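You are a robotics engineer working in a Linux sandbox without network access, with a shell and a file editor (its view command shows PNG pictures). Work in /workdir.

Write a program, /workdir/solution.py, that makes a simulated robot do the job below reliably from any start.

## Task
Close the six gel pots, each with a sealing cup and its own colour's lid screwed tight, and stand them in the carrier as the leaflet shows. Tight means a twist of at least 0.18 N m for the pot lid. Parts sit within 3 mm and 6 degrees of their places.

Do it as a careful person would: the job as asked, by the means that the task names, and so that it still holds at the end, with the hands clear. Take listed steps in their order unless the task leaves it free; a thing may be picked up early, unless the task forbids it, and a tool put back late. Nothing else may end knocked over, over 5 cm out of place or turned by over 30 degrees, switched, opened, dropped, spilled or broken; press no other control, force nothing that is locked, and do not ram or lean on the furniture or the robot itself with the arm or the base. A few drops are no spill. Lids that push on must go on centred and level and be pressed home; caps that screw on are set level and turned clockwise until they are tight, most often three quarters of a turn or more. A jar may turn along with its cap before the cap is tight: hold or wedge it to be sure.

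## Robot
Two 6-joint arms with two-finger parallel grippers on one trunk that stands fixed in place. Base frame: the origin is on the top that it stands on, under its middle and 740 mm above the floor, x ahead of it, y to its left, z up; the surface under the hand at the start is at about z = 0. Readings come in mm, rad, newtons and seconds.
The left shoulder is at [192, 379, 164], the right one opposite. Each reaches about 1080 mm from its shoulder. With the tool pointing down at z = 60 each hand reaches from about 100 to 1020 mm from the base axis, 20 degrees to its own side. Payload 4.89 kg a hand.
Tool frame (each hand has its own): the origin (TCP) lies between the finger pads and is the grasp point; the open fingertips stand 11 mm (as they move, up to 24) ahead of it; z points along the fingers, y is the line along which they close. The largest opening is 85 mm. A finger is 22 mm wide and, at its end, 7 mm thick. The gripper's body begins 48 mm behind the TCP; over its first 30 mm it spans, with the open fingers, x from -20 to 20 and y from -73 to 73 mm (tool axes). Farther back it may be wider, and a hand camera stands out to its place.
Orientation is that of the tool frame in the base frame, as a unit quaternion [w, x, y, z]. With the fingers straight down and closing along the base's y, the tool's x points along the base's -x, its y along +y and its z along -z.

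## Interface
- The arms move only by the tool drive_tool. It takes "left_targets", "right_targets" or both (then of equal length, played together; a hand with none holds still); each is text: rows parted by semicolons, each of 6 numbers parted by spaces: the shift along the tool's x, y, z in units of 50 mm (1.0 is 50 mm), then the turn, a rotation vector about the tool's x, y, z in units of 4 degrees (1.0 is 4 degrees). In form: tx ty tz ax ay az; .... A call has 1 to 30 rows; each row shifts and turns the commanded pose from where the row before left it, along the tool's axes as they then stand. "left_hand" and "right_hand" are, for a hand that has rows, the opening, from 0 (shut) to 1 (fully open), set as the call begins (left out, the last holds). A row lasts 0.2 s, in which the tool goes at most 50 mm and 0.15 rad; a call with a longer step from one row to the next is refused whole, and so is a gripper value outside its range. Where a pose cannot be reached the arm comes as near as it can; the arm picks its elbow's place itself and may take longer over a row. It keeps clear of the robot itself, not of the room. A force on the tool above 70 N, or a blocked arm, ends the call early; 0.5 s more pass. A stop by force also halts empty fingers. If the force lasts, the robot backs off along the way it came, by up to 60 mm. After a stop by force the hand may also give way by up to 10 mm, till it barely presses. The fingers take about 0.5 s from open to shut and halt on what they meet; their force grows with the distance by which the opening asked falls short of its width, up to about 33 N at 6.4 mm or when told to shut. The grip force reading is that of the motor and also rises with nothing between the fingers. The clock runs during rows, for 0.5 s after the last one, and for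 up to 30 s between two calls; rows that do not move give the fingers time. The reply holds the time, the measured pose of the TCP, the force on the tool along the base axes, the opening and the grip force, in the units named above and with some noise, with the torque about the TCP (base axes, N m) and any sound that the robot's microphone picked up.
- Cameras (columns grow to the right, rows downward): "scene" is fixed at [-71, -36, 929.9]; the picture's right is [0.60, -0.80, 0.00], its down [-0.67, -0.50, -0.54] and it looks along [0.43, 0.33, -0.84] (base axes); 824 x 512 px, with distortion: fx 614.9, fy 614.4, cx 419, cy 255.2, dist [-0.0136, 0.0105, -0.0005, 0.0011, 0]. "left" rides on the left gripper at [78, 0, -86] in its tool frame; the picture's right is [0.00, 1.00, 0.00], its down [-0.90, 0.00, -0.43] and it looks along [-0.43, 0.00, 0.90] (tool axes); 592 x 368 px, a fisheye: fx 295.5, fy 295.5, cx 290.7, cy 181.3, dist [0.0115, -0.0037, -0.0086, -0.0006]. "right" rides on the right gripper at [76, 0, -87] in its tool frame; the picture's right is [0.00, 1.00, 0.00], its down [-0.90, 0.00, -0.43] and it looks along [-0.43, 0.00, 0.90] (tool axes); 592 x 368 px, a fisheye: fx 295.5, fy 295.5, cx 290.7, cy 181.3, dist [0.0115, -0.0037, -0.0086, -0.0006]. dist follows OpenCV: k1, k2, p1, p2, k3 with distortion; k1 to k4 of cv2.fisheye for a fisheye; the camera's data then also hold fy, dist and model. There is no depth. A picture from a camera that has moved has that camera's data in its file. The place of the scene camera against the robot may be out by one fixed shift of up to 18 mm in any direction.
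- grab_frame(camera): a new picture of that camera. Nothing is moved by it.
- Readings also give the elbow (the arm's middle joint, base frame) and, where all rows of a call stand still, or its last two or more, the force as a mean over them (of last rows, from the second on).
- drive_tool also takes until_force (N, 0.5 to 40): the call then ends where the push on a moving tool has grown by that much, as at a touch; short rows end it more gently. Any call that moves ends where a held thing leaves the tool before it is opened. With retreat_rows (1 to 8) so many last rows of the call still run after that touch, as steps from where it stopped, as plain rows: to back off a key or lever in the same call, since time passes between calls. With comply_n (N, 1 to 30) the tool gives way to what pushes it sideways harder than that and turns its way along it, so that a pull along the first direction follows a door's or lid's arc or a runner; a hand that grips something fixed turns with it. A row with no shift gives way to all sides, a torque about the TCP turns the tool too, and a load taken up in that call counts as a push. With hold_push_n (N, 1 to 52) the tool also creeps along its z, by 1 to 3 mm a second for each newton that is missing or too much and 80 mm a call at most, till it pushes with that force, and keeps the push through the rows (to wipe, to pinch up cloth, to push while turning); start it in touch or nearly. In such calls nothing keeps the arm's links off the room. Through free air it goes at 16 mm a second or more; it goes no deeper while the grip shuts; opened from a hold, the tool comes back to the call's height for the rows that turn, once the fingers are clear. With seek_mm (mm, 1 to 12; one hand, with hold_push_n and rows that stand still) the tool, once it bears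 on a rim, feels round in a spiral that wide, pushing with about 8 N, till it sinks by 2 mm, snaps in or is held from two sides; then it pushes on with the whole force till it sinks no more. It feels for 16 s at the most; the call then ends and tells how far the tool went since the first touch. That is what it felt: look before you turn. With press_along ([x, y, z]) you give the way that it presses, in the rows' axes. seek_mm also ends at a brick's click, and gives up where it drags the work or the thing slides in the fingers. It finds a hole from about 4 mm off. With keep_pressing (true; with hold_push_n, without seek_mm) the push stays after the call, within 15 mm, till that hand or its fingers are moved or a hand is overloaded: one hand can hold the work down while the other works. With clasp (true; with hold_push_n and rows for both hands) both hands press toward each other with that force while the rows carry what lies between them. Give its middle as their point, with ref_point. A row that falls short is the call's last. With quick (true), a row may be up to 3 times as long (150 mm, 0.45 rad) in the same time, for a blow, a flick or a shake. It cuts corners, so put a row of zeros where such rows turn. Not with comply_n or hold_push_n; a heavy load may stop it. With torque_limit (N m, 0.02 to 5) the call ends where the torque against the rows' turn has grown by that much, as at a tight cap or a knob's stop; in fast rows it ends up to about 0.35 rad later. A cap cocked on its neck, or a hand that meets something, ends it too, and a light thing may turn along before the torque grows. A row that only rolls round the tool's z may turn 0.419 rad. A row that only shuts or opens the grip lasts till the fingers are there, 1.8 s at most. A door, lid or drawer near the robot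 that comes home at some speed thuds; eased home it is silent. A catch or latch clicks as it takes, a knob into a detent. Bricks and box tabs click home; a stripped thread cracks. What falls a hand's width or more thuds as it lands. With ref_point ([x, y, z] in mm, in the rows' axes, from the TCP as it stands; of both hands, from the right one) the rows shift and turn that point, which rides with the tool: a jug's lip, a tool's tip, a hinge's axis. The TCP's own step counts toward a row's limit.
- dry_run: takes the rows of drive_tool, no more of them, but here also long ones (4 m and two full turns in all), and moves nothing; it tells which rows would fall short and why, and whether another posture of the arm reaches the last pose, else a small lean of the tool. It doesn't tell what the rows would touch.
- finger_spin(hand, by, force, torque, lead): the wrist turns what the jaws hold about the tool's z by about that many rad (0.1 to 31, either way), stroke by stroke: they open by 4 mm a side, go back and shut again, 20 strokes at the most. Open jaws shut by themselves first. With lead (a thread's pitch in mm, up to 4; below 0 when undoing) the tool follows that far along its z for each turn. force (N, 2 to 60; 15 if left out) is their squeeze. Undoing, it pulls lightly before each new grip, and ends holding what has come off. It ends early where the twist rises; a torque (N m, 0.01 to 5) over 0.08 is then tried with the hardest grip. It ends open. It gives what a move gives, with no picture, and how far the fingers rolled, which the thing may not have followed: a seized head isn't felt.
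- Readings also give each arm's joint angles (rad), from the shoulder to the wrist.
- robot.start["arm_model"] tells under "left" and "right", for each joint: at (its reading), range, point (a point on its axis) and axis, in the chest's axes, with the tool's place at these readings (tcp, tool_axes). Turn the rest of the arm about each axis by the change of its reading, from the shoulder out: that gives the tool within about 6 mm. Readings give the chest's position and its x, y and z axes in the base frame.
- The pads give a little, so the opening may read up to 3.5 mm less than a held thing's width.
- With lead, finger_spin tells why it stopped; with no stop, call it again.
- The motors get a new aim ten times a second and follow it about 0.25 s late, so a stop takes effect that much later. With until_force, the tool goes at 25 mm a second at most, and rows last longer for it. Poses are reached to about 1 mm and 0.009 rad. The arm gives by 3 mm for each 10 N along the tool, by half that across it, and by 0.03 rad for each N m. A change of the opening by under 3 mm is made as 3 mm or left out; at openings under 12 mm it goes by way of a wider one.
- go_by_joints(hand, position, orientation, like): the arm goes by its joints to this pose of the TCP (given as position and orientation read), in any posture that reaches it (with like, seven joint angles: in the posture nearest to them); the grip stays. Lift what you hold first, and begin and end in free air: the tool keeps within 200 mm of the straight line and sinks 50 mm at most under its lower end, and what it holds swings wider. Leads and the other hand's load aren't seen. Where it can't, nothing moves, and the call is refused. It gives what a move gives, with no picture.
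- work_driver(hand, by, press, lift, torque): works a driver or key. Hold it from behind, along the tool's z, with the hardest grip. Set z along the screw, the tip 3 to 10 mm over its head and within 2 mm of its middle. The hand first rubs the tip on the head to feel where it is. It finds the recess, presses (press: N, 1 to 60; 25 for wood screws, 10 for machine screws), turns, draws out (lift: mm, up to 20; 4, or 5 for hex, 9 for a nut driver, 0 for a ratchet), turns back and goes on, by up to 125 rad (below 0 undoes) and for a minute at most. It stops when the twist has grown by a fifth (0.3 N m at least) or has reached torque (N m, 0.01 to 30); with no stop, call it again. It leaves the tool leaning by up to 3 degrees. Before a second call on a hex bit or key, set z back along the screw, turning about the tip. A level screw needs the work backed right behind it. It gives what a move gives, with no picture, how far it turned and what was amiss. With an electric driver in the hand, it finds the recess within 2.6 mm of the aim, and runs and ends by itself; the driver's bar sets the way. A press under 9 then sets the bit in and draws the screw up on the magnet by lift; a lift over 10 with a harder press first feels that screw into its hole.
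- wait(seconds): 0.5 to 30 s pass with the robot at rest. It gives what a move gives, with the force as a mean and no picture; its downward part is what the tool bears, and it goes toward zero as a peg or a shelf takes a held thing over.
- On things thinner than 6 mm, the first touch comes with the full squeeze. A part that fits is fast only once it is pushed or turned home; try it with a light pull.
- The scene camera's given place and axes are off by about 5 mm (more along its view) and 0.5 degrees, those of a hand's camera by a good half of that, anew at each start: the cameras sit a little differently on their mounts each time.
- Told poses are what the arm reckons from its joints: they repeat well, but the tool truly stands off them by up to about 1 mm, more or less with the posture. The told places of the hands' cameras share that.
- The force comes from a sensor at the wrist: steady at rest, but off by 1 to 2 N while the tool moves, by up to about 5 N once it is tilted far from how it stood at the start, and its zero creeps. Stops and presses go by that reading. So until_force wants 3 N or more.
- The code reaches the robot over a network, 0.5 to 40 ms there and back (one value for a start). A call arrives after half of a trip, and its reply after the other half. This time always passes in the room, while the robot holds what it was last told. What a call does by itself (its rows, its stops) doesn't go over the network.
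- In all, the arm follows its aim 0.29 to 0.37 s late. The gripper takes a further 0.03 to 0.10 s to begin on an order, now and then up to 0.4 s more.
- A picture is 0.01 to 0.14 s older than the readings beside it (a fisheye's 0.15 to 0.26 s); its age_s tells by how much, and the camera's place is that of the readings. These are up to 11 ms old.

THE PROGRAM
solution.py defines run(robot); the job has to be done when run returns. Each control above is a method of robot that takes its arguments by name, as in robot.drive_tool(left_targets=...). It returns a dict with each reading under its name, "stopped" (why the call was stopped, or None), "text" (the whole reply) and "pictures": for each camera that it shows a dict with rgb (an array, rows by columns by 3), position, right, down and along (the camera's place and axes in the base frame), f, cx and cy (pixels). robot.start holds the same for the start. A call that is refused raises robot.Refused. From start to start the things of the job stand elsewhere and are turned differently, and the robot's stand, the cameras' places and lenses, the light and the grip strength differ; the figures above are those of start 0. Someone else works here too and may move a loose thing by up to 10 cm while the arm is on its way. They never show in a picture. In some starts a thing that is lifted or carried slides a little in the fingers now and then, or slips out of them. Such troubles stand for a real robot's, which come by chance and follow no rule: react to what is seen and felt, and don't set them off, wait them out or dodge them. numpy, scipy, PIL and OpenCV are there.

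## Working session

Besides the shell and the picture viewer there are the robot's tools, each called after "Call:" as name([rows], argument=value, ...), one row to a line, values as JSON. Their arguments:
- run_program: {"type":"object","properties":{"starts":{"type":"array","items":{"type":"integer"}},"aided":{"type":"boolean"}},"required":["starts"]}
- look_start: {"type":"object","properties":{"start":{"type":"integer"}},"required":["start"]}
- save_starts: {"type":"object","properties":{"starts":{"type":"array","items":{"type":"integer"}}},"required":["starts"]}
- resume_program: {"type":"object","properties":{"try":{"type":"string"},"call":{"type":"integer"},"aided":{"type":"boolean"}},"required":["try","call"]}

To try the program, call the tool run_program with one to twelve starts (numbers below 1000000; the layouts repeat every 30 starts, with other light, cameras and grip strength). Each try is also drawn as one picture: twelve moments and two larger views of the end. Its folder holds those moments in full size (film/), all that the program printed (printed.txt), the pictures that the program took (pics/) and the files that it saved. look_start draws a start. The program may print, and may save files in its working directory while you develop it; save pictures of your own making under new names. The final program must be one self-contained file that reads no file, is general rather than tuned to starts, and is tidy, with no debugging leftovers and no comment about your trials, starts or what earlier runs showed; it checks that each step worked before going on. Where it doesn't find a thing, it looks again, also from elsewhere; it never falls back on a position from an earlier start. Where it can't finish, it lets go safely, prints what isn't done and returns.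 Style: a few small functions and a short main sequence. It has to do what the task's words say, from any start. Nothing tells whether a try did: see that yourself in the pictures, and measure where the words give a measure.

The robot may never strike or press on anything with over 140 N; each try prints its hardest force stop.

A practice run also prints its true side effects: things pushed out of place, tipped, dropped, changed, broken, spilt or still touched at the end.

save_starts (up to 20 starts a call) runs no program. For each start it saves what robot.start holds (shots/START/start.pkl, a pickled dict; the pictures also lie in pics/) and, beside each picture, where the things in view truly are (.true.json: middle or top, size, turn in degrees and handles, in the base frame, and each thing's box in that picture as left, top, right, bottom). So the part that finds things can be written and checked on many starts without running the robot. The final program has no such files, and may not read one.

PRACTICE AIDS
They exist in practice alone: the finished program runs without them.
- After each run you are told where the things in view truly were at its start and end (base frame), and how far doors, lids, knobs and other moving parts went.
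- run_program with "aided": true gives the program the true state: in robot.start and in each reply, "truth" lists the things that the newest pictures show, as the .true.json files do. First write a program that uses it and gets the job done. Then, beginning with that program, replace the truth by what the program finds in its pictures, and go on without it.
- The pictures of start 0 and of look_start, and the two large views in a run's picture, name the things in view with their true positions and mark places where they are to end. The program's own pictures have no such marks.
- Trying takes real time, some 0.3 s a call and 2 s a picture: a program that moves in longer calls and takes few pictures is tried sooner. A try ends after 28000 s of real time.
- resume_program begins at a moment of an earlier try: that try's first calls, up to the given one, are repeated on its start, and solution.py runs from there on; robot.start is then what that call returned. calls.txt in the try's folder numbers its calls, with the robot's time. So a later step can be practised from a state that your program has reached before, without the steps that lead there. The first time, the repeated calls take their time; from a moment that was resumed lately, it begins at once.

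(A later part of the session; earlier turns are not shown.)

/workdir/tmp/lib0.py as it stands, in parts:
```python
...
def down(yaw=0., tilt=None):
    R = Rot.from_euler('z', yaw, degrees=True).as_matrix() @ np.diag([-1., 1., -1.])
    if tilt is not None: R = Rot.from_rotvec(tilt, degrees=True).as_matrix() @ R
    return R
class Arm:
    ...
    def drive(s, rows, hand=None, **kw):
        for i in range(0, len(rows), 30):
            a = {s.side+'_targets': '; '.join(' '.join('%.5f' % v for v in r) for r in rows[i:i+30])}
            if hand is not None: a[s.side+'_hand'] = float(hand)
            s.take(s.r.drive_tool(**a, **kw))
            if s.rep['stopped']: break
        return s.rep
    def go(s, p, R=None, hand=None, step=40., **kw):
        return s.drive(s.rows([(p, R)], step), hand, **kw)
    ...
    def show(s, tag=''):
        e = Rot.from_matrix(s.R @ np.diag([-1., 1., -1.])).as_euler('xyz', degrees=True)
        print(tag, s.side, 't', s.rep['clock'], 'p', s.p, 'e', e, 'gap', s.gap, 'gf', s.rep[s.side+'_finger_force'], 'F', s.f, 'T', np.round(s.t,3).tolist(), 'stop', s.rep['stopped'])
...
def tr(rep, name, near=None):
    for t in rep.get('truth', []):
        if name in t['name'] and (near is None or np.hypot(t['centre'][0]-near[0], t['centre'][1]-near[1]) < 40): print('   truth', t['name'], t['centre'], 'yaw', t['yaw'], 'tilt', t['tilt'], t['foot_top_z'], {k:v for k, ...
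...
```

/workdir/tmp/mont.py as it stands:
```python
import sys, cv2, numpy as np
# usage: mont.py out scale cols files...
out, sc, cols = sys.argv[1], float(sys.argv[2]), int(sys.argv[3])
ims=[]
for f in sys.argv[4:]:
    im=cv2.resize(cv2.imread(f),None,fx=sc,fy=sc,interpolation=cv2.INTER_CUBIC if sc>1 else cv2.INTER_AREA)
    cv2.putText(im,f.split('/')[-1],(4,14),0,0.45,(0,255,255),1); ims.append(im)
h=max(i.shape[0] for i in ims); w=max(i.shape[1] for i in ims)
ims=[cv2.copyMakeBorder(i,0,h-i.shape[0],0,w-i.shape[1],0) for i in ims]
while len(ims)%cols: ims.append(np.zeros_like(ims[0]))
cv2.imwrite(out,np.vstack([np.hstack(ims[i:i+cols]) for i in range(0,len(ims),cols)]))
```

Call:
run_program(starts=[0], aided=true)

```text
start 0: the program ran to its end; ended at 37 s after 31 calls; force stops 0; side effects: none; picture: runs/006_start0/film.png
truly, at the start (base frame, mm): peach gel pot middle [475.0, 536.0, 26.0], turned -27.0 degrees; sealing cup middle [226.0, 482.0, 12.0], turned 17.0 degrees; peach gel pot middle [375.0, 550.0, 26.0], turned -90.0 degrees; sealing cup middle [285.0, 7.0, 12.0], turned -4.0 degrees; lime gel pot middle [493.0, 616.0, 26.0], turned 161.0 degrees; sealing cup middle [220.0, 566.0, 12.0], turned -21.0 degrees; lime gel pot middle [375.0, 480.0, 26.0], turned -115.0 degrees; sealing cup middle [292.0, -75.0, 9.0], turned -87.0 degrees; plum gel pot middle [539.0, 727.0, 18.0], turned 133.0 degrees; sealing cup middle [256.0, 645.0, 12.0], turned -155.0 degrees; plum gel pot middle [375.0, 620.0, 26.0], turned -65.0 degrees; sealing cup middle [206.0, 44.0, 12.0], turned -175.0 degrees; pot lid middle [450.0, 50.0, 15.0], turned -90.0 degrees; pot lid middle [375.0, -20.0, 15.0], turned -90.0 degrees; pot lid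 middle [489.0, 129.0, 15.0], turned -51.0 degrees; pot lid middle [375.0, 50.0, 15.0], turned -90.0 degrees
truly, at the end (base frame, mm): peach gel pot middle [475.0, 536.0, 26.0], turned -27.0 degrees; sealing cup middle [226.0, 482.0, 12.0], turned 17.0 degrees; peach gel pot middle [375.0, 550.0, 26.0], turned -90.0 degrees; sealing cup middle [337.0, 301.0, 51.0], turned -4.0 degrees; lime gel pot middle [493.0, 616.0, 26.0], turned 161.0 degrees; sealing cup middle [220.0, 566.0, 12.0], turned -21.0 degrees; lime gel pot middle [338.0, 301.0, 32.0], turned -115.0 degrees; sealing cup middle [292.0, -75.0, 9.0], turned -87.0 degrees; plum gel pot middle [539.0, 727.0, 18.0], turned 133.0 degrees; sealing cup middle [256.0, 645.0, 12.0], turned -155.0 degrees; plum gel pot middle [375.0, 620.0, 26.0], turned -65.0 degrees; sealing cup middle [206.0, 44.0, 12.0], turned -175.0 degrees; pot lid middle [450.0, 50.0, 15.0], turned -90.0 degrees; pot lid middle [375.0, -20.0, 15.0], turned -90.0 degrees; pot lid middle [489.0, 129.0, 15.0], turned -51.0 degrees; pot lid middle [375.0, 50.0, 15.0], turned -90.0 degrees
 F [1.  0.1 1.2] T [-0.01, 0.15, 0.0] stop None
lifted left t 10.6 p [375.  479.3  79.7] e [ 0.   -0.11  0.  ] gap 49.6 gf 32.7 F [ 0.1  0.6 -0.2] T [-0.06, 0.02, -0.01] stop None
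   truth lime gel pot [375.0, 479.0, 61.0] yaw -115.0 tilt 0 [43.0, 80.0] {}
above left t 13.9 p [337.9 300.3  64.3] e [-0.11 -0.34  0.  ] gap 49.6 gf 32.6 F [0.6 0.5 0.3] T [-0.07, 0.09, 0.03] stop None
   truth lime gel pot [338.0, 301.0, 46.0] yaw -115.0 tilt 0 [28.0, 64.0] {}
down left t 17.0 p [338.5 300.5  50.5] e [0.   0.34 0.  ] gap 49.6 gf 33.2 F [1.  0.5 1.5] T [-0.02, 0.12, 0.02] stop stopped in row 13 (left hand): the force on the tool changed by as much as was asked; the commanded pose now lies on the row's line, as far along as the tool got
   truth lime gel pot [338.0, 301.0, 32.0] yaw -115.0 tilt 0 [14.0, 50.0] {}
open left t 18.5 p [338.5 300.4  50.4] e [0.   0.34 0.  ] gap 64.4 gf 0.1 F [0.7 0.  1.3] T [0.0, 0.11, 0.03] stop None
   truth lime gel pot [338.0, 301.0, 32.0] yaw -115.0 tilt 0 [14.0, 50.0] {}
at cup left t 24.5 p [285.5   7.7  34.3] e [0. 0. 0.] gap 60.4 gf 0.1 F [0.9 0.2 0.9] T [-0.02, 0.11, 0.0] stop None
closed left t 26.2 p [285.5   7.6  34.4] e [0. 0. 0.] gap 45.2 gf 18.4 F [0.5 0.3 0.8] T [-0.04, 0.07, 0.01] stop None
   truth sealing cup [285.0, 8.0, 12.0] yaw -4.0 tilt 0 [8.0, 17.0] {}
lifted left t 27.8 p [285.    6.3  99.7] e [0. 0. 0.] gap 45.2 gf 17.8 F [0.6 0.4 0.4] T [-0.05, 0.09, -0.01] stop None
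   truth sealing cup [284.0, 7.0, 78.0] yaw -4.0 tilt 0 [73.0, 82.0] {}
above left t 31.6 p [338.5 299.5  80.5] e [ 0.   -0.11  0.  ] gap 45.2 gf 17.4 F [0.7 0.2 0.8] T [-0.02, 0.1, 0.02] stop None
   truth sealing cup [338.0, 300.0, 59.0] yaw -4.0 tilt 0 [54.0, 63.0] {}
   truth lime gel pot [338.0, 301.0, 32.0] yaw -115.0 tilt 0 [14.0, 50.0] {}
down left t 34.4 p [338.3 299.6  73. ] e [ 0.   -0.11  0.  ] gap 45.2 gf 17.7 F [0.7 0.5 1.4] T [-0.08, 0.02, 0.01] stop stopped in row 11 (left hand): the force on the tool changed by as much as was asked; the commanded pose now lies on the row's line, as far along as the tool got
   truth sealing cup [337.0, 300.0, 51.0] yaw -4.0 tilt 1 [46.0, 56.0] {}
   truth lime gel pot [338.0, 300.0, 32.0] yaw -115.0 tilt 0 [14.0, 50.0] {}
open left t 35.8 p [338.3 299.6  73. ] e [ 0.   -0.11  0.  ] gap 60.4 gf 0.1 F [0.2 0.9 0.8] T [-0.12, 0.02, 0.0] stop None
   truth sealing cup [337.0, 301.0, 51.0] yaw -4.0 tilt 1 [46.0, 56.0] {}
   truth lime gel pot [338.0, 301.0, 32.0] yaw -115.0 tilt 0 [14.0, 50.0] {}
```

```bash
cd /workdir; D=$(ls -d runs/* | tail -1); cut -c1-170 $D/printed.txt; tail -1 $D/calls.txt; python3 tmp/mont.py tmp/a.png 0.85 3 $(ls $D/pics/*left.png | tail -n +2)
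```

```text
at pot left t 7.9 p [375.4 480.8  44.2] e [ 0.   -0.11  0.  ] gap 64.4 gf 0.0 F [ 1.3 -0.2  2.2] T [-0.02, 0.17, 0.01] stop None
closed left t 9.3 p [375.3 480.8  44.2] e [ 0.   -0.11  0.  ] gap 49.6 gf 32.3 F [1.  0.1 1.2] T [-0.01, 0.15, 0.0] stop None
lifted left t 10.6 p [375.  479.3  79.7] e [ 0.   -0.11  0.  ] gap 49.6 gf 32.7 F [ 0.1  0.6 -0.2] T [-0.06, 0.02, -0.01] stop None
   truth lime gel pot [375.0, 479.0, 61.0] yaw -115.0 tilt 0 [43.0, 80.0] {}
above left t 13.9 p [337.9 300.3  64.3] e [-0.11 -0.34  0.  ] gap 49.6 gf 32.6 F [0.6 0.5 0.3] T [-0.07, 0.09, 0.03] stop None
   truth lime gel pot [338.0, 301.0, 46.0] yaw -115.0 tilt 0 [28.0, 64.0] {}
down left t 17.0 p [338.5 300.5  50.5] e [0.   0.34 0.  ] gap 49.6 gf 33.2 F [1.  0.5 1.5] T [-0.02, 0.12, 0.02] stop stopped in row 13 (left hand): the force on the tool
   truth lime gel pot [338.0, 301.0, 32.0] yaw -115.0 tilt 0 [14.0, 50.0] {}
open left t 18.5 p [338.5 300.4  50.4] e [0.   0.34 0.  ] gap 64.4 gf 0.1 F [0.7 0.  1.3] T [0.0, 0.11, 0.03] stop None
   truth lime gel pot [338.0, 301.0, 32.0] yaw -115.0 tilt 0 [14.0, 50.0] {}
at cup left t 24.5 p [285.5   7.7  34.3] e [0. 0. 0.] gap 60.4 gf 0.1 F [0.9 0.2 0.9] T [-0.02, 0.11, 0.0] stop None
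closed left t 26.2 p [285.5   7.6  34.4] e [0. 0. 0.] gap 45.2 gf 18.4 F [0.5 0.3 0.8] T [-0.04, 0.07, 0.01] stop None
   truth sealing cup [285.0, 8.0, 12.0] yaw -4.0 tilt 0 [8.0, 17.0] {}
lifted left t 27.8 p [285.    6.3  99.7] e [0. 0. 0.] gap 45.2 gf 17.8 F [0.6 0.4 0.4] T [-0.05, 0.09, -0.01] stop None
   truth sealing cup [284.0, 7.0, 78.0] yaw -4.0 tilt 0 [73.0, 82.0] {}
above left t 31.6 p [338.5 299.5  80.5] e [ 0.   -0.11  0.  ] gap 45.2 gf 17.4 F [0.7 0.2 0.8] T [-0.02, 0.1, 0.02] stop None
   truth sealing cup [338.0, 300.0, 59.0] yaw -4.0 tilt 0 [54.0, 63.0] {}
   truth lime gel pot [338.0, 301.0, 32.0] yaw -115.0 tilt 0 [14.0, 50.0] {}
down left t 34.4 p [338.3 299.6  73. ] e [ 0.   -0.11  0.  ] gap 45.2 gf 17.7 F [0.7 0.5 1.4] T [-0.08, 0.02, 0.01] stop stopped in row 11 (left hand): the force on the t
   truth sealing cup [337.0, 300.0, 51.0] yaw -4.0 tilt 1 [46.0, 56.0] {}
   truth lime gel pot [338.0, 300.0, 32.0] yaw -115.0 tilt 0 [14.0, 50.0] {}
open left t 35.8 p [338.3 299.6  73. ] e [ 0.   -0.11  0.  ] gap 60.4 gf 0.1 F [0.2 0.9 0.8] T [-0.12, 0.02, 0.0] stop None
   truth sealing cup [337.0, 301.0, 51.0] yaw -4.0 tilt 1 [46.0, 56.0] {}
   truth lime gel pot [338.0, 301.0, 32.0] yaw -115.0 tilt 0 [14.0, 50.0] {}
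31 37.1 s grab_frame
```

View /workdir/tmp/a.png

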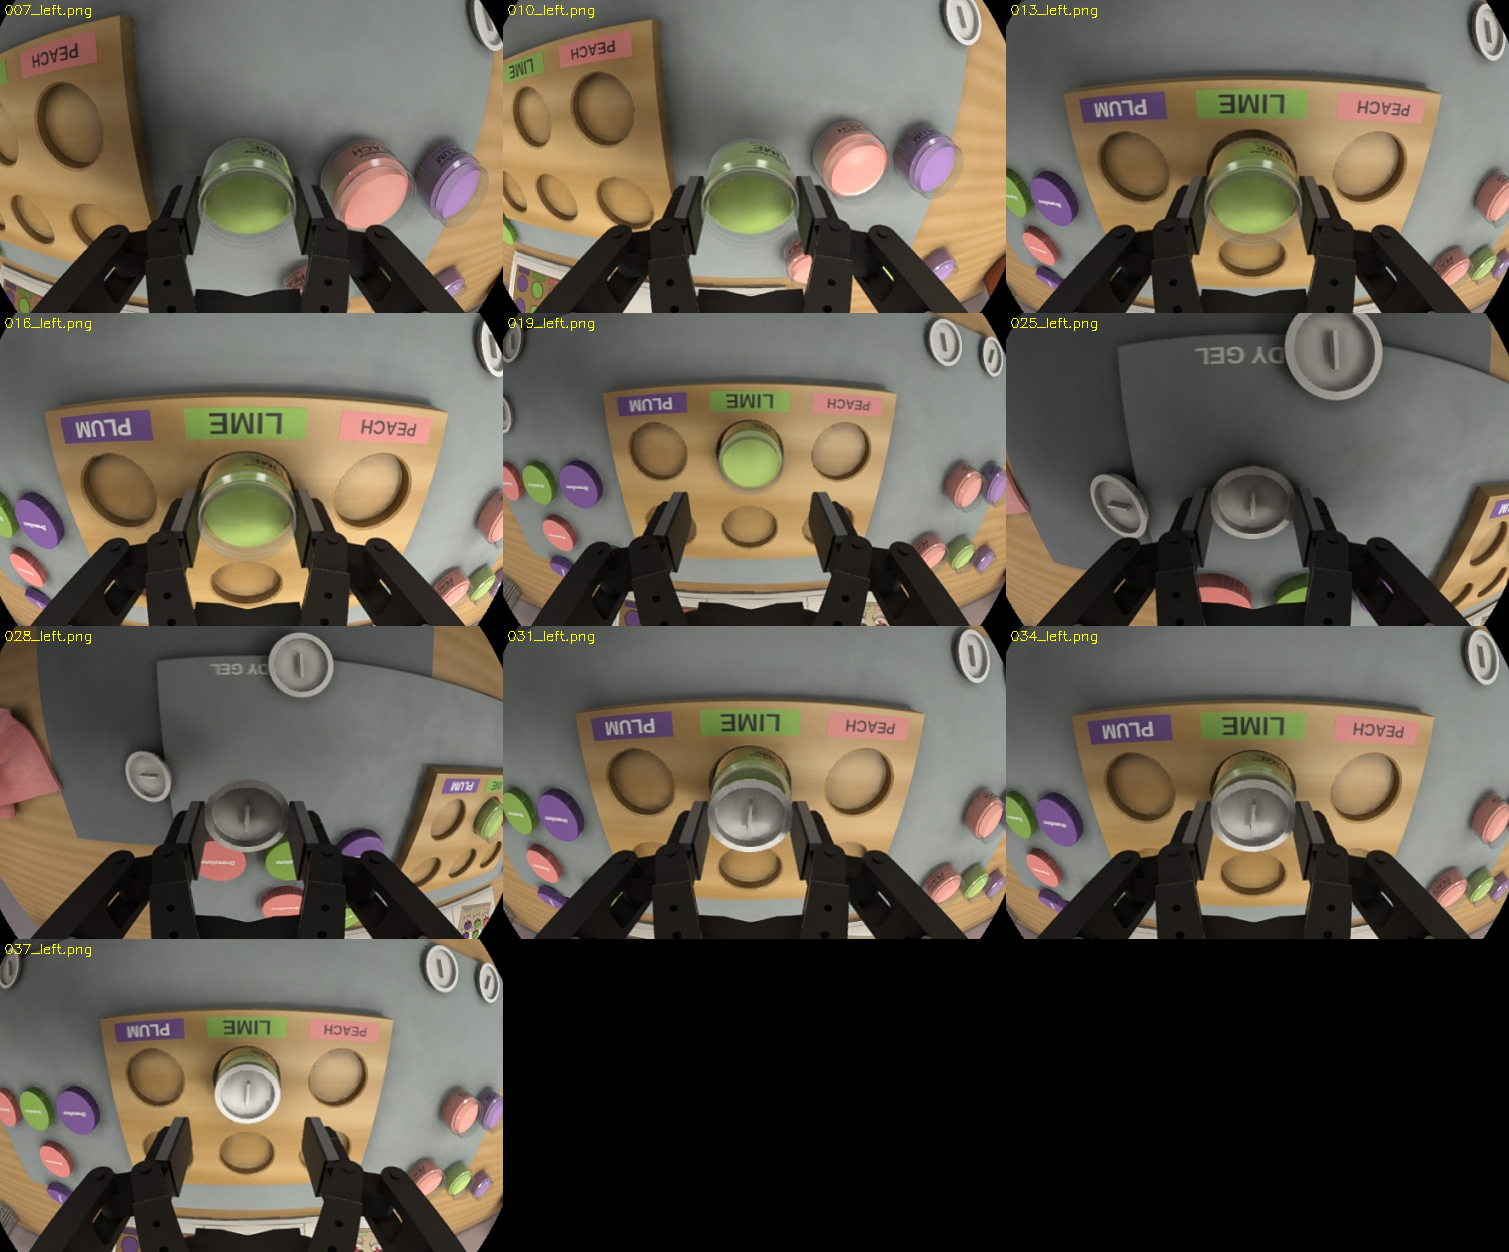

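```bash
cd /workdir; cat tmp/lib0.py > solution.py; cat >> solution.py <<'E'
def run(robot):
    L, R = Arm(robot, 'left'), Arm(robot, 'right')
    H = [337.7, 300.5]
    L.go(H+[84], down(0), hand=33/85, step=10); L.drive([Z]*2)
    L.go(H+[70], down(0), step=1., until_force=3); L.show('touch'); tr(robot.grab_frame(camera='left'), '', H)
    for i in range(16):
        L.drive([np.array([0,0,1/50,0,0,0]),Z,Z]); L.show('push')
        if abs(L.f[2]) > 48: break
    tr(robot.grab_frame(camera='left'), '', H)
    L.go(H+[120], down(0), step=10); tr(robot.grab_frame(camera='left'), '', H)
    C = [375, 50]
    L.go(C+[120], down(0), hand=64/85); L.go(C+[50], down(0)); L.go(C+[33], down(0), step=6); L.show('at lid')
    L.drive([Z]*3, hand=0); L.show('closed'); tr(robot.grab_frame(camera='left'), 'lid', C)
    L.go(C+[100], down(0), step=15); L.show('lifted')
    L.go(H+[100], down(0), step=30); L.go(H+[82], down(0), step=10); L.show('above'); tr(robot.grab_frame(camera='left'), '', H)
    L.go(H+[60], down(0), step=1., until_force=4); L.show('down'); tr(robot.grab_frame(camera='left'), '', H)
    print(L.rep['text'])
E
```

```text
(no output)
```

Call:
resume_program(try="runs/006_start0", call=31, aided=true)

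```text
start 0: the program ran to its end; ended at 77 s after 34 calls; force stops 0; side effects: pots lid3 is still touched; picture: runs/007_start0/film.png
truly, at the start (base frame, mm): peach gel pot middle [475.0, 536.0, 26.0], turned -27.0 degrees; sealing cup middle [226.0, 482.0, 12.0], turned 17.0 degrees; peach gel pot middle [375.0, 550.0, 26.0], turned -90.0 degrees; sealing cup middle [285.0, 7.0, 12.0], turned -4.0 degrees; lime gel pot middle [493.0, 616.0, 26.0], turned 161.0 degrees; sealing cup middle [220.0, 566.0, 12.0], turned -21.0 degrees; lime gel pot middle [375.0, 480.0, 26.0], turned -115.0 degrees; sealing cup middle [292.0, -75.0, 9.0], turned -87.0 degrees; plum gel pot middle [539.0, 727.0, 18.0], turned 133.0 degrees; sealing cup middle [256.0, 645.0, 12.0], turned -155.0 degrees; plum gel pot middle [375.0, 620.0, 26.0], turned -65.0 degrees; sealing cup middle [206.0, 44.0, 12.0], turned -175.0 degrees; pot lid middle [450.0, 50.0, 15.0], turned -90.0 degrees; pot lid middle [375.0, -20.0, 15.0], turned -90.0 degrees; pot lid middle [489.0, 129.0, 15.0], turned -51.0 degrees; pot lid middle [375.0, 50.0, 15.0], turned -90.0 degrees
truly, at the end (base frame, mm): peach gel pot middle [475.0, 536.0, 26.0], turned -27.0 degrees; sealing cup middle [226.0, 482.0, 12.0], turned 17.0 degrees; peach gel pot middle [375.0, 550.0, 26.0], turned -90.0 degrees; sealing cup middle [339.0, 300.0, 47.0], turned -4.0 degrees; lime gel pot middle [493.0, 616.0, 26.0], turned 161.0 degrees; sealing cup middle [220.0, 566.0, 12.0], turned -21.0 degrees; lime gel pot middle [338.0, 301.0, 32.0], turned -116.0 degrees; sealing cup middle [292.0, -75.0, 9.0], turned -88.0 degrees; plum gel pot middle [539.0, 727.0, 18.0], turned 133.0 degrees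; sealing cup middle [256.0, 645.0, 12.0], turned -155.0 degrees; plum gel pot middle [375.0, 620.0, 26.0], turned -65.0 degrees; sealing cup middle [206.0, 44.0, 12.0], turned -175.0 degrees; pot lid middle [450.0, 50.0, 15.0], turned -90.0 degrees; pot lid middle [375.0, -20.0, 15.0], turned -90.0 degrees; pot lid middle [489.0, 129.0, 15.0], turned -51.0 degrees; pot lid middle [338.0, 301.0, 58.0], turned -91.0 degrees
 yaw -4.0 tilt 0 [43.0, 51.0] {}
   truth lime gel pot [339.0, 301.0, 32.0] yaw -116.0 tilt 0 [14.0, 50.0] {}
   truth sealing cup [339.0, 300.0, 47.0] yaw -4.0 tilt 0 [43.0, 51.0] {}
   truth lime gel pot [338.0, 301.0, 32.0] yaw -116.0 tilt 0 [14.0, 50.0] {}
at lid left t 68.1 p [375.1  50.4  33.5] e [0.   0.   0.46] gap 64.4 gf 0.1 F [0.9 0.7 0.9] T [-0.12, 0.14, 0.02] stop None
closed left t 69.6 p [375.   50.4  33.5] e [0.   0.   0.46] gap 52.4 gf 32.0 F [0.9 0.7 0.8] T [-0.1, 0.15, 0.01] stop None
   truth pot lid [375.0, 51.0, 15.0] yaw -90.0 tilt 0 [8.0, 21.0] {}
lifted left t 71.3 p [375.4  49.8  99.4] e [ 0.    0.   -0.11] gap 52.4 gf 32.4 F [ 1.1  0.6 -0.1] T [-0.07, 0.15, -0.01] stop None
above left t 74.8 p [337.3 300.4  82.7] e [ 0.    0.   -0.11] gap 52.4 gf 32.5 F [0.5 0.7 0.5] T [-0.11, 0.07, 0.01] stop None
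   truth sealing cup [339.0, 300.0, 47.0] yaw -4.0 tilt 0 [43.0, 51.0] {}
   truth lime gel pot [338.0, 301.0, 32.0] yaw -116.0 tilt 0 [14.0, 50.0] {}
   truth pot lid [337.0, 301.0, 64.0] yaw -91.0 tilt 0 [57.0, 70.0] {}
down left t 77.2 p [337.6 300.7  76.6] e [ 0.    0.   -0.11] gap 52.4 gf 32.9 F [0.8 0.6 1.4] T [-0.07, 0.11, 0.03] stop stopped in row 9 (left hand): the force on the tool changed by as much as was asked; the commanded pose now lies on the row's line, as far along as the tool got
   truth sealing cup [339.0, 300.0, 47.0] yaw -4.0 tilt 0 [43.0, 51.0] {}
   truth lime gel pot [338.0, 301.0, 32.0] yaw -116.0 tilt 0 [14.0, 50.0] {}
   truth pot lid [338.0, 301.0, 58.0] yaw -91.0 tilt 0 [51.0, 64.0] {}
clock: 77.2
left_position: [337.6, 300.7, 76.6]
left_orientation: [0.0, 0.001, 1.0, 0.0]
left_ft_force: [0.8, 0.6, 1.4]
left_ft_torque: [-0.07, 0.11, 0.03]
left_finger_gap: 52.4
left_finger_force: 32.9
left_joint angles: [-0.052, -0.314, 0.0, 2.576, 2.262, 1.571, -0.054]
left_elbow: [-70.8, 405.9, 568.1]
right_position: [384.9, -250.0, 299.3]
right_orientation: [0.0, 0.0, 1.0, 0.001]
right_ft_force: [-0.1, 0.2, -0.4]
right_ft_torque: [-0.02, -0.02, -0.02]
right_finger_gap: 85.1
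right_finger_force: 0.1
right_joint angles: [0.108, -0.361, 0.0, 1.984, 1.623, 1.569, 0.106]
right_elbow: [-89.9, -428.8, 561.9]
left joints allow a turn about the tool's z of: [2.967, -2.967]
chest position: [-0.1, -0.0, 164.1]
chest axes: [[1.0, 0.0, 0.0], [0.0, 1.0, 0.0], [0.0, 0.0, 1.0]]
stopped in row 9 (left hand): the force on the tool changed by as much as was asked; the commanded pose now lies on the row's line, as far along as the tool got
```

```bash
cd /workdir; D=$(ls -d runs/* | tail -1); echo $D; cut -c1-150 $D/printed.txt | head -42; tail -1 $D/calls.txt; python3 tmp/mont.py tmp/a.png 0.85 3 $(ls $D/pics/*left.png | tail -n 6)
```

```text
runs/007_start0
touch left t 41.6 p [337.9 300.3  78.7] e [-0.11 -0.11  0.  ] gap 33.6 gf 0.1 F [1.  0.9 1.5] T [-0.11, 0.15, 0.02] stop stopped in row 7 (left hand):
   truth sealing cup [337.0, 300.0, 51.0] yaw -4.0 tilt 1 [46.0, 56.0] {}
   truth lime gel pot [338.0, 301.0, 32.0] yaw -115.0 tilt 0 [14.0, 50.0] {}
push left t 42.9 p [337.9 300.3  78.5] e [-0.11 -0.11  0.  ] gap 33.6 gf 0.0 F [0.6 0.8 3.4] T [-0.14, 0.17, 0.02] stop None
push left t 44.1 p [338.  300.3  78.3] e [-0.23 -0.11 -0.11] gap 33.6 gf 0.4 F [-0.2  0.9  6.6] T [-0.19, 0.19, 0.0] stop None
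push left t 45.4 p [338.  300.5  77.9] e [-0.46 -0.12 -0.11] gap 34.0 gf 1.0 F [ 0.4 -0.8  8.9] T [-0.26, 0.18, 0.01] stop None
push left t 46.7 p [338.2 300.3  77.9] e [-0.34  0.    0.  ] gap 34.0 gf 1.5 F [-1.4  0.4 10. ] T [-0.19, 0.18, 0.02] stop None
push left t 47.9 p [338.3 300.2  77.7] e [-0.23  0.    0.  ] gap 34.0 gf 1.4 F [-1.7  0.9 12.5] T [-0.18, 0.26, 0.03] stop None
push left t 49.2 p [338.3 300.1  77.5] e [-0.11  0.    0.  ] gap 34.0 gf 2.1 F [-2.7  0.  15.6] T [-0.1, 0.23, 0.02] stop None
push left t 51.1 p [338.9 300.4  76.9] e [-0.23 -0.23 -0.11] gap 30.8 gf 5.0 F [-0.7  1.4 15.8] T [-0.02, 0.17, 0.0] stop None
push left t 52.3 p [338.9 300.5  76.9] e [-0.34 -0.34 -0.11] gap 30.8 gf 4.7 F [ 0.  -0.7 17.5] T [-0.02, 0.13, 0.0] stop None
push left t 53.6 p [338.9 300.6  76.4] e [-0.34 -0.34 -0.11] gap 30.8 gf 4.5 F [-0.6 -0.8 18.8] T [-0.01, 0.12, 0.0] stop None
push left t 54.8 p [339.  300.6  76.4] e [-0.34 -0.34 -0.11] gap 30.8 gf 5.1 F [-0.9 -0.6 19.9] T [-0.07, 0.14, 0.0] stop None
push left t 56.1 p [339.  300.8  76.2] e [-0.34 -0.34 -0.11] gap 30.8 gf 4.3 F [-1.5 -0.8 23.1] T [-0.04, 0.18, 0.0] stop None
push left t 57.4 p [339.2 300.8  75.8] e [-0.34 -0.34 -0.11] gap 30.8 gf 4.7 F [-2.6 -0.9 25.6] T [-0.04, 0.16, 0.01] stop None
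push left t 58.6 p [339.4 301.1  74.6] e [-0.34 -0.34 -0.11] gap 30.8 gf 4.7 F [-2.3 -0.4 25.9] T [-0.07, 0.21, 0.01] stop None
push left t 59.9 p [339.5 301.1  74.4] e [-0.23 -0.34 -0.11] gap 30.8 gf 4.6 F [-3.7 -0.7 28.4] T [0.0, 0.24, 0.02] stop None
push left t 61.1 p [339.7 301.1  74.4] e [-0.23 -0.34 -0.11] gap 31.2 gf 4.8 F [-4.2 -0.7 31.4] T [0.0, 0.3, 0.0] stop None
push left t 62.4 p [339.8 301.1  74.3] e [-0.23 -0.34 -0.11] gap 31.2 gf 6.0 F [-5.4 -0.2 34.6] T [-0.06, 0.26, 0.0] stop None
   truth sealing cup [339.0, 300.0, 47.0] yaw -4.0 tilt 0 [43.0, 51.0] {}
   truth lime gel pot [339.0, 301.0, 32.0] yaw -116.0 tilt 0 [14.0, 50.0] {}
   truth sealing cup [339.0, 300.0, 47.0] yaw -4.0 tilt 0 [43.0, 51.0] {}
   truth lime gel pot [338.0, 301.0, 32.0] yaw -116.0 tilt 0 [14.0, 50.0] {}
at lid left t 68.1 p [375.1  50.4  33.5] e [0.   0.   0.46] gap 64.4 gf 0.1 F [0.9 0.7 0.9] T [-0.12, 0.14, 0.02] stop None
closed left t 69.6 p [375.   50.4  33.5] e [0.   0.   0.46] gap 52.4 gf 32.0 F [0.9 0.7 0.8] T [-0.1, 0.15, 0.01] stop None
   truth pot lid [375.0, 51.0, 15.0] yaw -90.0 tilt 0 [8.0, 21.0] {}
lifted left t 71.3 p [375.4  49.8  99.4] e [ 0.    0.   -0.11] gap 52.4 gf 32.4 F [ 1.1  0.6 -0.1] T [-0.07, 0.15, -0.01] stop None
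above left t 74.8 p [337.3 300.4  82.7] e [ 0.    0.   -0.11] gap 52.4 gf 32.5 F [0.5 0.7 0.5] T [-0.11, 0.07, 0.01] stop None
   truth sealing cup [339.0, 300.0, 47.0] yaw -4.0 tilt 0 [43.0, 51.0] {}
   truth lime gel pot [338.0, 301.0, 32.0] yaw -116.0 tilt 0 [14.0, 50.0] {}
   truth pot lid [337.0, 301.0, 64.0] yaw -91.0 tilt 0 [57.0, 70.0] {}
down left t 77.2 p [337.6 300.7  76.6] e [ 0.    0.   -0.11] gap 52.4 gf 32.9 F [0.8 0.6 1.4] T [-0.07, 0.11, 0.03] stop stopped in row 9 (left hand):
   truth sealing cup [339.0, 300.0, 47.0] yaw -4.0 tilt 0 [43.0, 51.0] {}
   truth lime gel pot [338.0, 301.0, 32.0] yaw -116.0 tilt 0 [14.0, 50.0] {}
   truth pot lid [338.0, 301.0, 58.0] yaw -91.0 tilt 0 [51.0, 64.0] {}
clock: 77.2
left_position: [337.6, 300.7, 76.6]
left_orientation: [0.0, 0.001, 1.0, 0.0]
left_ft_force: [0.8, 0.6, 1.4]
left_ft_torque: [-0.07, 0.11, 0.03]
left_finger_gap: 52.4
left_finger_force: 32.9
65 77.2 s grab_frame
```

```bash
cd /workdir; cat tmp/lib0.py > solution.py; cat >> solution.py <<'E'
def extra(rep):
    print('    |', ' / '.join(l for l in rep['text'].split('\n') if not l.startswith(('left_','right_','chest','clock'))))
def run(robot):
    L, R = Arm(robot, 'left'), Arm(robot, 'right')
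    H = [337.7, 300.5]
    L.drive([Z]*3, hold_push_n=10, seek_mm=3); L.show('seek'); extra(L.rep); tr(robot.grab_frame(camera='left'), '', H)
    for i in range(8):
        L.drive([np.array([0,0,0,0,0,2.5])]*2+[Z]*2, hold_push_n=10); L.show('turn'); extra(L.rep)
        if i % 2: tr(robot.grab_frame(camera='left'), '', H)
E
```

```text
(no output)
```

Call:
resume_program(try="runs/007_start0", call=65, aided=true)

```text
start 0: the program ran to its end; ended at 95 s after 14 calls; force stops 0; side effects: pots lid3 is still touched; picture: runs/008_start0/film.png
truly, at the start (base frame, mm): peach gel pot middle [475.0, 536.0, 26.0], turned -27.0 degrees; sealing cup middle [226.0, 482.0, 12.0], turned 17.0 degrees; peach gel pot middle [375.0, 550.0, 26.0], turned -90.0 degrees; sealing cup middle [285.0, 7.0, 12.0], turned -4.0 degrees; lime gel pot middle [493.0, 616.0, 26.0], turned 161.0 degrees; sealing cup middle [220.0, 566.0, 12.0], turned -21.0 degrees; lime gel pot middle [375.0, 480.0, 26.0], turned -115.0 degrees; sealing cup middle [292.0, -75.0, 9.0], turned -87.0 degrees; plum gel pot middle [539.0, 727.0, 18.0], turned 133.0 degrees; sealing cup middle [256.0, 645.0, 12.0], turned -155.0 degrees; plum gel pot middle [375.0, 620.0, 26.0], turned -65.0 degrees; sealing cup middle [206.0, 44.0, 12.0], turned -175.0 degrees; pot lid middle [450.0, 50.0, 15.0], turned -90.0 degrees; pot lid middle [375.0, -20.0, 15.0], turned -90.0 degrees; pot lid middle [489.0, 129.0, 15.0], turned -51.0 degrees; pot lid middle [375.0, 50.0, 15.0], turned -90.0 degrees
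truly, at the end (base frame, mm): peach gel pot middle [475.0, 536.0, 26.0], turned -27.0 degrees; sealing cup middle [226.0, 482.0, 12.0], turned 17.0 degrees; peach gel pot middle [375.0, 550.0, 26.0], turned -90.0 degrees; lime gel pot middle [493.0, 616.0, 26.0], turned 161.0 degrees; sealing cup middle [220.0, 566.0, 12.0], turned -21.0 degrees; lime gel pot middle [339.0, 301.0, 32.0], turned -118.0 degrees; sealing cup middle [292.0, -75.0, 9.0], turned -88.0 degrees; plum gel pot middle [539.0, 727.0, 18.0], turned 133.0 degrees; sealing cup middle [256.0, 645.0, 12.0], turned -155.0 degrees; sealing cup middle [206.0, 44.0, 12.0], turned -175.0 degrees; pot lid middle [450.0, 50.0, 15.0], turned -90.0 degrees; pot lid middle [375.0, -20.0, 15.0], turned -90.0 degrees; pot lid middle [489.0, 129.0, 15.0], turned -51.0 degrees; pot lid middle [339.0, 301.0, 50.0], turned 109.0 degrees; pot lid middle [529.0, 16.0, 13.0], turned -30.0 degrees; pot lid middle [375.0, 120.0, 15.0], turned -90.0 degrees
rn left t 85.0 p [339.1 301.2  70.1] e [ -0.75  -0.37 -20.03] gap 52.4 gf 33.4 F [-2.5 -1.4  9.3] T [0.13, 0.08, 0.01] stop None
    | left joints allow a turn about the tool's z of: [2.618, -3.491]
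turn left t 86.4 p [339. 301.  70.] e [ -0.53  -0.56 -40.38] gap 52.4 gf 33.3 F [-1.2  0.1  8.9] T [-0.05, 0.2, 0.0] stop None
    | left joints allow a turn about the tool's z of: [2.269, -3.84]
   truth sealing cup [339.0, 301.0, 47.0] yaw -5.0 tilt 0 [43.0, 52.0] {}
   truth lime gel pot [339.0, 301.0, 32.0] yaw -116.0 tilt 1 [14.0, 50.0] {}
   truth pot lid [339.0, 301.0, 51.0] yaw -131.0 tilt 1 [44.0, 58.0] {}
turn left t 87.9 p [339.  301.   69.7] e [ -0.21  -0.78 -60.1 ] gap 52.4 gf 32.8 F [-2.  -0.3  9.2] T [0.0, 0.08, 0.01] stop None
    | left joints allow a turn about the tool's z of: [1.92, -4.189]
turn left t 89.4 p [339.  301.1  69.5] e [ -0.01  -1.06 -80.34] gap 52.4 gf 33.2 F [-2.   0.   9.6] T [-0.07, 0.09, 0.03] stop None
    | left joints allow a turn about the tool's z of: [1.571, -4.538]
   truth sealing cup [339.0, 301.0, 47.0] yaw -5.0 tilt 0 [43.0, 51.0] {}
   truth lime gel pot [339.0, 301.0, 32.0] yaw -117.0 tilt 0 [14.0, 50.0] {}
   truth pot lid [339.0, 301.0, 51.0] yaw -171.0 tilt 0 [44.0, 57.0] {}
turn left t 90.8 p [339.  301.1  69.3] e [  0.26  -1.12 -99.98] gap 52.4 gf 33.0 F [-1.8 -0.1 10. ] T [0.07, 0.24, 0.02] stop None
    | left joints allow a turn about the tool's z of: [1.222, -4.887]
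turn left t 92.3 p [339.2 301.1  69.1] e [   0.41   -0.9  -120.26] gap 52.4 gf 32.7 F [-1.4 -0.1  9.7] T [-0.03, 0.25, 0.01] stop None
    | left joints allow a turn about the tool's z of: [0.873, -5.236]
   truth sealing cup [339.0, 301.0, 47.0] yaw -6.0 tilt 0 [43.0, 51.0] {}
   truth lime gel pot [339.0, 301.0, 32.0] yaw -117.0 tilt 0 [14.0, 50.0] {}
   truth pot lid [339.0, 301.0, 50.0] yaw 149.0 tilt 0 [44.0, 57.0] {}
turn left t 93.8 p [339.1 301.1  69.1] e [   0.57   -0.45 -140.12] gap 52.4 gf 32.7 F [-1.5 -0.3 10.3] T [0.11, 0.31, 0.02] stop None
    | left joints allow a turn about the tool's z of: [0.524, -5.585]
turn left t 95.2 p [339.2 301.2  69. ] e [   0.64   -0.34 -160.19] gap 52.4 gf 32.6 F [-1.2 -1.7  8.5] T [0.18, 0.26, 0.03] stop None
    | left joints allow a turn about the tool's z of: [0.175, -5.934]
   truth sealing cup [339.0, 301.0, 47.0] yaw -6.0 tilt 0 [43.0, 52.0] {}
   truth lime gel pot [339.0, 301.0, 32.0] yaw -118.0 tilt 0 [14.0, 50.0] {}
   truth pot lid [339.0, 301.0, 50.0] yaw 109.0 tilt 1 [43.0, 57.0] {}
```

```bash
cd /workdir; D=$(ls -d runs/* | tail -1); echo $D; cut -c1-350 $D/printed.txt | head -12; tail -1 $D/calls.txt
```

```text
runs/008_start0
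seek left t 83.5 p [338.9 301.3  70.5] e [-0.92 -0.23 -0.23] gap 52.4 gf 32.2 F [1.1 0.4 1.8] T [-0.12, 0.16, -0.02] stop stopped in row 3 (left hand): it sank and bears again, or is held from two sides; the commanded pose is now the measured one
    | left joints allow a turn about the tool's z of: [2.967, -3.142] / the left tool went since the first touch: [0.6, 0.5, -5.8] / stopped in row 3 (left hand): it sank and bears again, or is held from two sides; the commanded pose is now the measured one
   truth sealing cup [339.0, 301.0, 47.0] yaw -4.0 tilt 1 [43.0, 52.0] {}
   truth lime gel pot [339.0, 301.0, 32.0] yaw -115.0 tilt 1 [14.0, 51.0] {}
   truth pot lid [339.0, 301.0, 52.0] yaw -91.0 tilt 1 [45.0, 59.0] {}
turn left t 85.0 p [339.1 301.2  70.1] e [ -0.75  -0.37 -20.03] gap 52.4 gf 33.4 F [-2.5 -1.4  9.3] T [0.13, 0.08, 0.01] stop None
    | left joints allow a turn about the tool's z of: [2.618, -3.491]
turn left t 86.4 p [339. 301.  70.] e [ -0.53  -0.56 -40.38] gap 52.4 gf 33.3 F [-1.2  0.1  8.9] T [-0.05, 0.2, 0.0] stop None
    | left joints allow a turn about the tool's z of: [2.269, -3.84]
   truth sealing cup [339.0, 301.0, 47.0] yaw -5.0 tilt 0 [43.0, 52.0] {}
   truth lime gel pot [339.0, 301.0, 32.0] yaw -116.0 tilt 1 [14.0, 50.0] {}
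   truth pot lid [339.0, 301.0, 51.0] yaw -131.0 tilt 1 [44.0, 58.0] {}
79 95.2 s grab_frame
```

```bash
cd /workdir; cat >> tmp/lib0.py <<'E'
def extra(rep):
    print('    |', ' / '.join(l for l in rep['text'].split('\n') if not l.startswith(('left_','right_','chest','clock','left joints','right joints'))))
def short(rep, near):
    print('      ', ' ; '.join('%s %s yaw %.0f tilt %d' % (t['name'][-3:], t['centre'], t['yaw'], t['tilt']) for t in rep.get('truth', []) if np.hypot(t['centre'][0]-near[0], t['centre'][1]-near[1]) < 40))
E
cat tmp/lib0.py > solution.py; cat >> solution.py <<'E'
def run(robot):
    L, R = Arm(robot, 'left'), Arm(robot, 'right')
    H = [338.7, 301]
    L.drive([Z]*3, hand=62/85); L.show('open')
    L.go(H+[70], down(0)); L.go(H+[69], down(150)); L.show('back')
    L.drive([Z]*3, hand=0); L.show('closed'); short(robot.grab_frame(camera='left'), H)
    push = 10
    for i in range(14):
        if i == 8: push = 25
        if i == 11: push = 45
        L.drive([np.array([0,0,0,0,0,2.5])]*2+[Z]*2, hold_push_n=push, torque_limit=0.4); L.show('turn %d' % push)
        short(robot.grab_frame(camera='left'), H)
        if L.rep['stopped']: extra(L.rep); break
E
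```

```text
(no output)
```

Call:
resume_program(try="runs/008_start0", call=79, aided=true)

```text
start 0: the program ran to its end; ended at 128 s after 33 calls; force stops 1, the hardest at 70 N; side effects: pots carrier is still touched; pots lid3 is still touched; picture: runs/009_start0/film.png
truly, at the start (base frame, mm): peach gel pot middle [475.0, 536.0, 26.0], turned -27.0 degrees; sealing cup middle [226.0, 482.0, 12.0], turned 17.0 degrees; peach gel pot middle [375.0, 550.0, 26.0], turned -90.0 degrees; sealing cup middle [285.0, 7.0, 12.0], turned -4.0 degrees; lime gel pot middle [493.0, 616.0, 26.0], turned 161.0 degrees; sealing cup middle [220.0, 566.0, 12.0], turned -21.0 degrees; lime gel pot middle [375.0, 480.0, 26.0], turned -115.0 degrees; sealing cup middle [292.0, -75.0, 9.0], turned -87.0 degrees; plum gel pot middle [539.0, 727.0, 18.0], turned 133.0 degrees; sealing cup middle [256.0, 645.0, 12.0], turned -155.0 degrees; plum gel pot middle [375.0, 620.0, 26.0], turned -65.0 degrees; sealing cup middle [206.0, 44.0, 12.0], turned -175.0 degrees; pot lid middle [450.0, 50.0, 15.0], turned -90.0 degrees; pot lid middle [375.0, -20.0, 15.0], turned -90.0 degrees; pot lid middle [489.0, 129.0, 15.0], turned -51.0 degrees; pot lid middle [375.0, 50.0, 15.0], turned -90.0 degrees
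truly, at the end (base frame, mm): peach gel pot middle [475.0, 536.0, 26.0], turned -27.0 degrees; sealing cup middle [226.0, 482.0, 12.0], turned 17.0 degrees; lime gel pot middle [493.0, 616.0, 26.0], turned 161.0 degrees; sealing cup middle [220.0, 566.0, 12.0], turned -21.0 degrees; lime gel pot middle [339.0, 301.0, 32.0], turned -122.0 degrees; sealing cup middle [292.0, -75.0, 9.0], turned -88.0 degrees; plum gel pot middle [539.0, 727.0, 18.0], turned 133.0 degrees; sealing cup middle [256.0, 645.0, 12.0], turned -155.0 degrees; sealing cup middle [206.0, 44.0, 12.0], turned -175.0 degrees; pot lid middle [450.0, 50.0, 15.0], turned -90.0 degrees; pot lid middle [375.0, -20.0, 15.0], turned -90.0 degrees; pot lid middle [489.0, 129.0, 15.0], turned -51.0 degrees; pot lid middle [339.0, 301.0, 48.0], turned -162.0 degrees; pot lid middle [529.0, 16.0, 13.0], turned -30.0 degrees; pot lid middle [375.0, 120.0, 15.0], turned -90.0 degrees; pot carrier middle [370.0, 300.0, 16.0], turned -90.0 degrees
lt 0
turn 10 left t 118.3 p [339.7 300.9  68.6] e [-0.11  0.01  9.87] gap 52.4 gf 32.8 F [-0.1 -1.2 11.9] T [-0.21, 0.16, 0.0] stop None
       cup [339.0, 301.0, 47.0] yaw -8 tilt 0 ; pot [339.0, 301.0, 32.0] yaw -120 tilt 0 ; lid [339.0, 301.0, 49.0] yaw -31 tilt 0
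turn 10 left t 119.8 p [339.5 300.7  68.5] e [  0.02  -0.23 -10.1 ] gap 52.4 gf 33.0 F [ 2.8 -0.1  8.4] T [-0.15, 0.2, 0.01] stop None
       cup [339.0, 301.0, 47.0] yaw -9 tilt 0 ; pot [339.0, 301.0, 32.0] yaw -120 tilt 0 ; lid [339.0, 301.0, 49.0] yaw -50 tilt 0
turn 25 left t 121.3 p [339.6 300.7  68.2] e [ -0.22  -0.06 -30.27] gap 52.4 gf 32.5 F [-2.2 -0.5 23.8] T [-0.05, 0.2, 0.03] stop None
       cup [339.0, 301.0, 47.0] yaw -9 tilt 0 ; pot [339.0, 301.0, 32.0] yaw -120 tilt 0 ; lid [339.0, 301.0, 48.0] yaw -71 tilt 0
turn 25 left t 122.8 p [339.7 300.6  67.7] e [ -0.31  -0.15 -50.57] gap 52.4 gf 32.9 F [-4.5 -2.8 27.3] T [-0.04, 0.3, 0.02] stop None
       cup [340.0, 301.0, 47.0] yaw -9 tilt 0 ; pot [339.0, 301.0, 32.0] yaw -120 tilt 0 ; lid [339.0, 301.0, 48.0] yaw -91 tilt 0
turn 25 left t 124.2 p [339.7 300.5  67.6] e [ -0.22  -0.29 -70.21] gap 52.4 gf 32.7 F [-3.6 -2.1 24. ] T [-0.1, 0.34, 0.03] stop None
       cup [340.0, 301.0, 47.0] yaw -9 tilt 0 ; pot [339.0, 301.0, 32.0] yaw -120 tilt 0 ; lid [339.0, 301.0, 48.0] yaw -111 tilt 0
turn 45 left t 125.7 p [339.8 300.6  57.8] e [  0.08  -0.08 -90.08] gap 52.4 gf 32.7 F [-3.5 -0.4 34.3] T [0.0, 0.29, 0.03] stop None
       cup [340.0, 301.0, 47.0] yaw -9 tilt 0 ; pot [339.0, 301.0, 32.0] yaw -120 tilt 0 ; lid [339.0, 301.0, 48.0] yaw -131 tilt 0
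turn 45 left t 127.2 p [339.8 301.   45. ] e [   0.07    0.09 -110.2 ] gap 51.7 gf 30.9 F [-1.7  0.8 25.4] T [-0.04, 0.18, 0.05] stop None
       cup [340.0, 301.0, 47.0] yaw -9 tilt 0 ; pot [339.0, 301.0, 32.0] yaw -120 tilt 0 ; lid [339.0, 301.0, 48.0] yaw -155 tilt 0
turn 45 left t 128.2 p [339.5 300.7  45.1] e [  -0.06   -0.1  -116.91] gap 51.7 gf 29.8 F [1.  0.2 2.4] T [-0.09, 0.07, -0.02] stop stopped in row 3 (left hand): the force on the tool passed its limit at 70 N (the readings are from after the stop); the commanded pose is now the measured one
       cup [340.0, 300.0, 47.0] yaw -11 tilt 0 ; pot [339.0, 301.0, 32.0] yaw -122 tilt 0 ; lid [339.0, 301.0, 48.0] yaw -162 tilt 0
    | stops so far: 1, the hardest at 70 N / stopped in row 3 (left hand): the force on the tool passed its limit at 70 N (the readings are from after the stop); the commanded pose is now the measured one
```

```bash
cd /workdir; D=$(ls -d runs/* | tail -1); echo $D; cut -c1-250 $D/printed.txt | head -14; tail -1 $D/calls.txt
```

```text
runs/009_start0
open left t 97.1 p [339.2 301.3  69. ] e [   0.77   -0.25 -160.3 ] gap 62.3 gf 0.1 F [ 0.9 -0.1 -0.2] T [0.01, 0.13, -0.01] stop None
back left t 106.2 p [338.7 301.   69.8] e [ -0.08  -0.14 149.62] gap 62.3 gf 0.0 F [0.7 0.1 0.9] T [-0.01, 0.1, -0.01] stop None
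closed left t 108.1 p [338.6 301.   70. ] e [ -0.08  -0.14 149.62] gap 52.4 gf 32.8 F [0.7 1.4 0.7] T [-0.17, 0.1, -0.01] stop None
       cup [339.0, 301.0, 47.0] yaw -6 tilt 0 ; pot [339.0, 301.0, 32.0] yaw -118 tilt 0 ; lid [339.0, 301.0, 50.0] yaw 109 tilt 0
turn 10 left t 109.5 p [338.9 301.1  69.7] e [ -0.16  -0.2  129.84] gap 52.4 gf 33.1 F [-1.9  0.7  9.3] T [-0.11, 0.11, 0.02] stop None
       cup [339.0, 301.0, 47.0] yaw -7 tilt 0 ; pot [339.0, 301.0, 32.0] yaw -118 tilt 0 ; lid [339.0, 301.0, 50.0] yaw 89 tilt 0
turn 10 left t 111.0 p [339.2 301.2  69.6] e [  0.04  -0.25 109.95] gap 52.4 gf 32.5 F [-1.8  0.1  9. ] T [0.0, 0.11, 0.01] stop None
       cup [340.0, 301.0, 47.0] yaw -7 tilt 0 ; pot [339.0, 301.0, 32.0] yaw -118 tilt 0 ; lid [339.0, 301.0, 50.0] yaw 70 tilt 0
turn 10 left t 112.5 p [339.6 301.2  69.4] e [ 0.   -0.16 89.84] gap 52.4 gf 33.2 F [-2.8  0.5 12.1] T [0.04, 0.03, 0.02] stop None
       cup [340.0, 301.0, 47.0] yaw -7 tilt 0 ; pot [339.0, 301.0, 32.0] yaw -119 tilt 0 ; lid [339.0, 301.0, 50.0] yaw 49 tilt 0
turn 10 left t 114.0 p [339.5 301.1  69.3] e [-0.16 -0.03 69.89] gap 52.4 gf 32.6 F [2.1 0.1 8.1] T [-0.02, -0.03, 0.02] stop None
       cup [339.0, 300.0, 47.0] yaw -8 tilt 0 ; pot [339.0, 301.0, 32.0] yaw -119 tilt 0 ; lid [339.0, 301.0, 49.0] yaw 30 tilt 0
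turn 10 left t 115.4 p [339.5 301.   69.1] e [-0.3  -0.11 49.69] gap 52.4 gf 32.4 F [ 0.2 -0.4 11.3] T [-0.04, 0.04, -0.01] stop None
       cup [339.0, 300.0, 47.0] yaw -8 tilt 0 ; pot [339.0, 301.0, 32.0] yaw -119 tilt 0 ; lid [339.0, 301.0, 49.0] yaw 9 tilt 0
112 128.2 s grab_frame
```

```bash
cd /workdir; grep -n "124.2" runs/009_start0/calls.txt; cat tmp/lib0.py > solution.py; cat >> solution.py <<'E'
def run(robot):
    L, R = Arm(robot, 'left'), Arm(robot, 'right')
    H = [339, 300.7]
    L.drive([Z]*3, hand=62/85); L.show('open')
    L.go(H+[68], down(30)); L.go(H+[68], down(150)); L.show('back')
    L.drive([Z]*3, hand=0); L.show('closed'); short(robot.grab_frame(camera='left'), H)
    push = 10
    for i in range(15):
        L.drive([np.array([0,0,0,0,0,2.5])]*2+[Z]*2, hold_push_n=push, torque_limit=0.4); L.show('turn %d' % push)
        rep = robot.grab_frame(camera='left'); short(rep, H)
        if L.rep['stopped']: extra(L.rep); break
    tr(rep, 'carrier'); print([t for t in rep['truth'] if 'carrier' in t['name']])
E
```

```text
105:105 124.2 s drive_tool
106:106 124.2 s grab_frame
```

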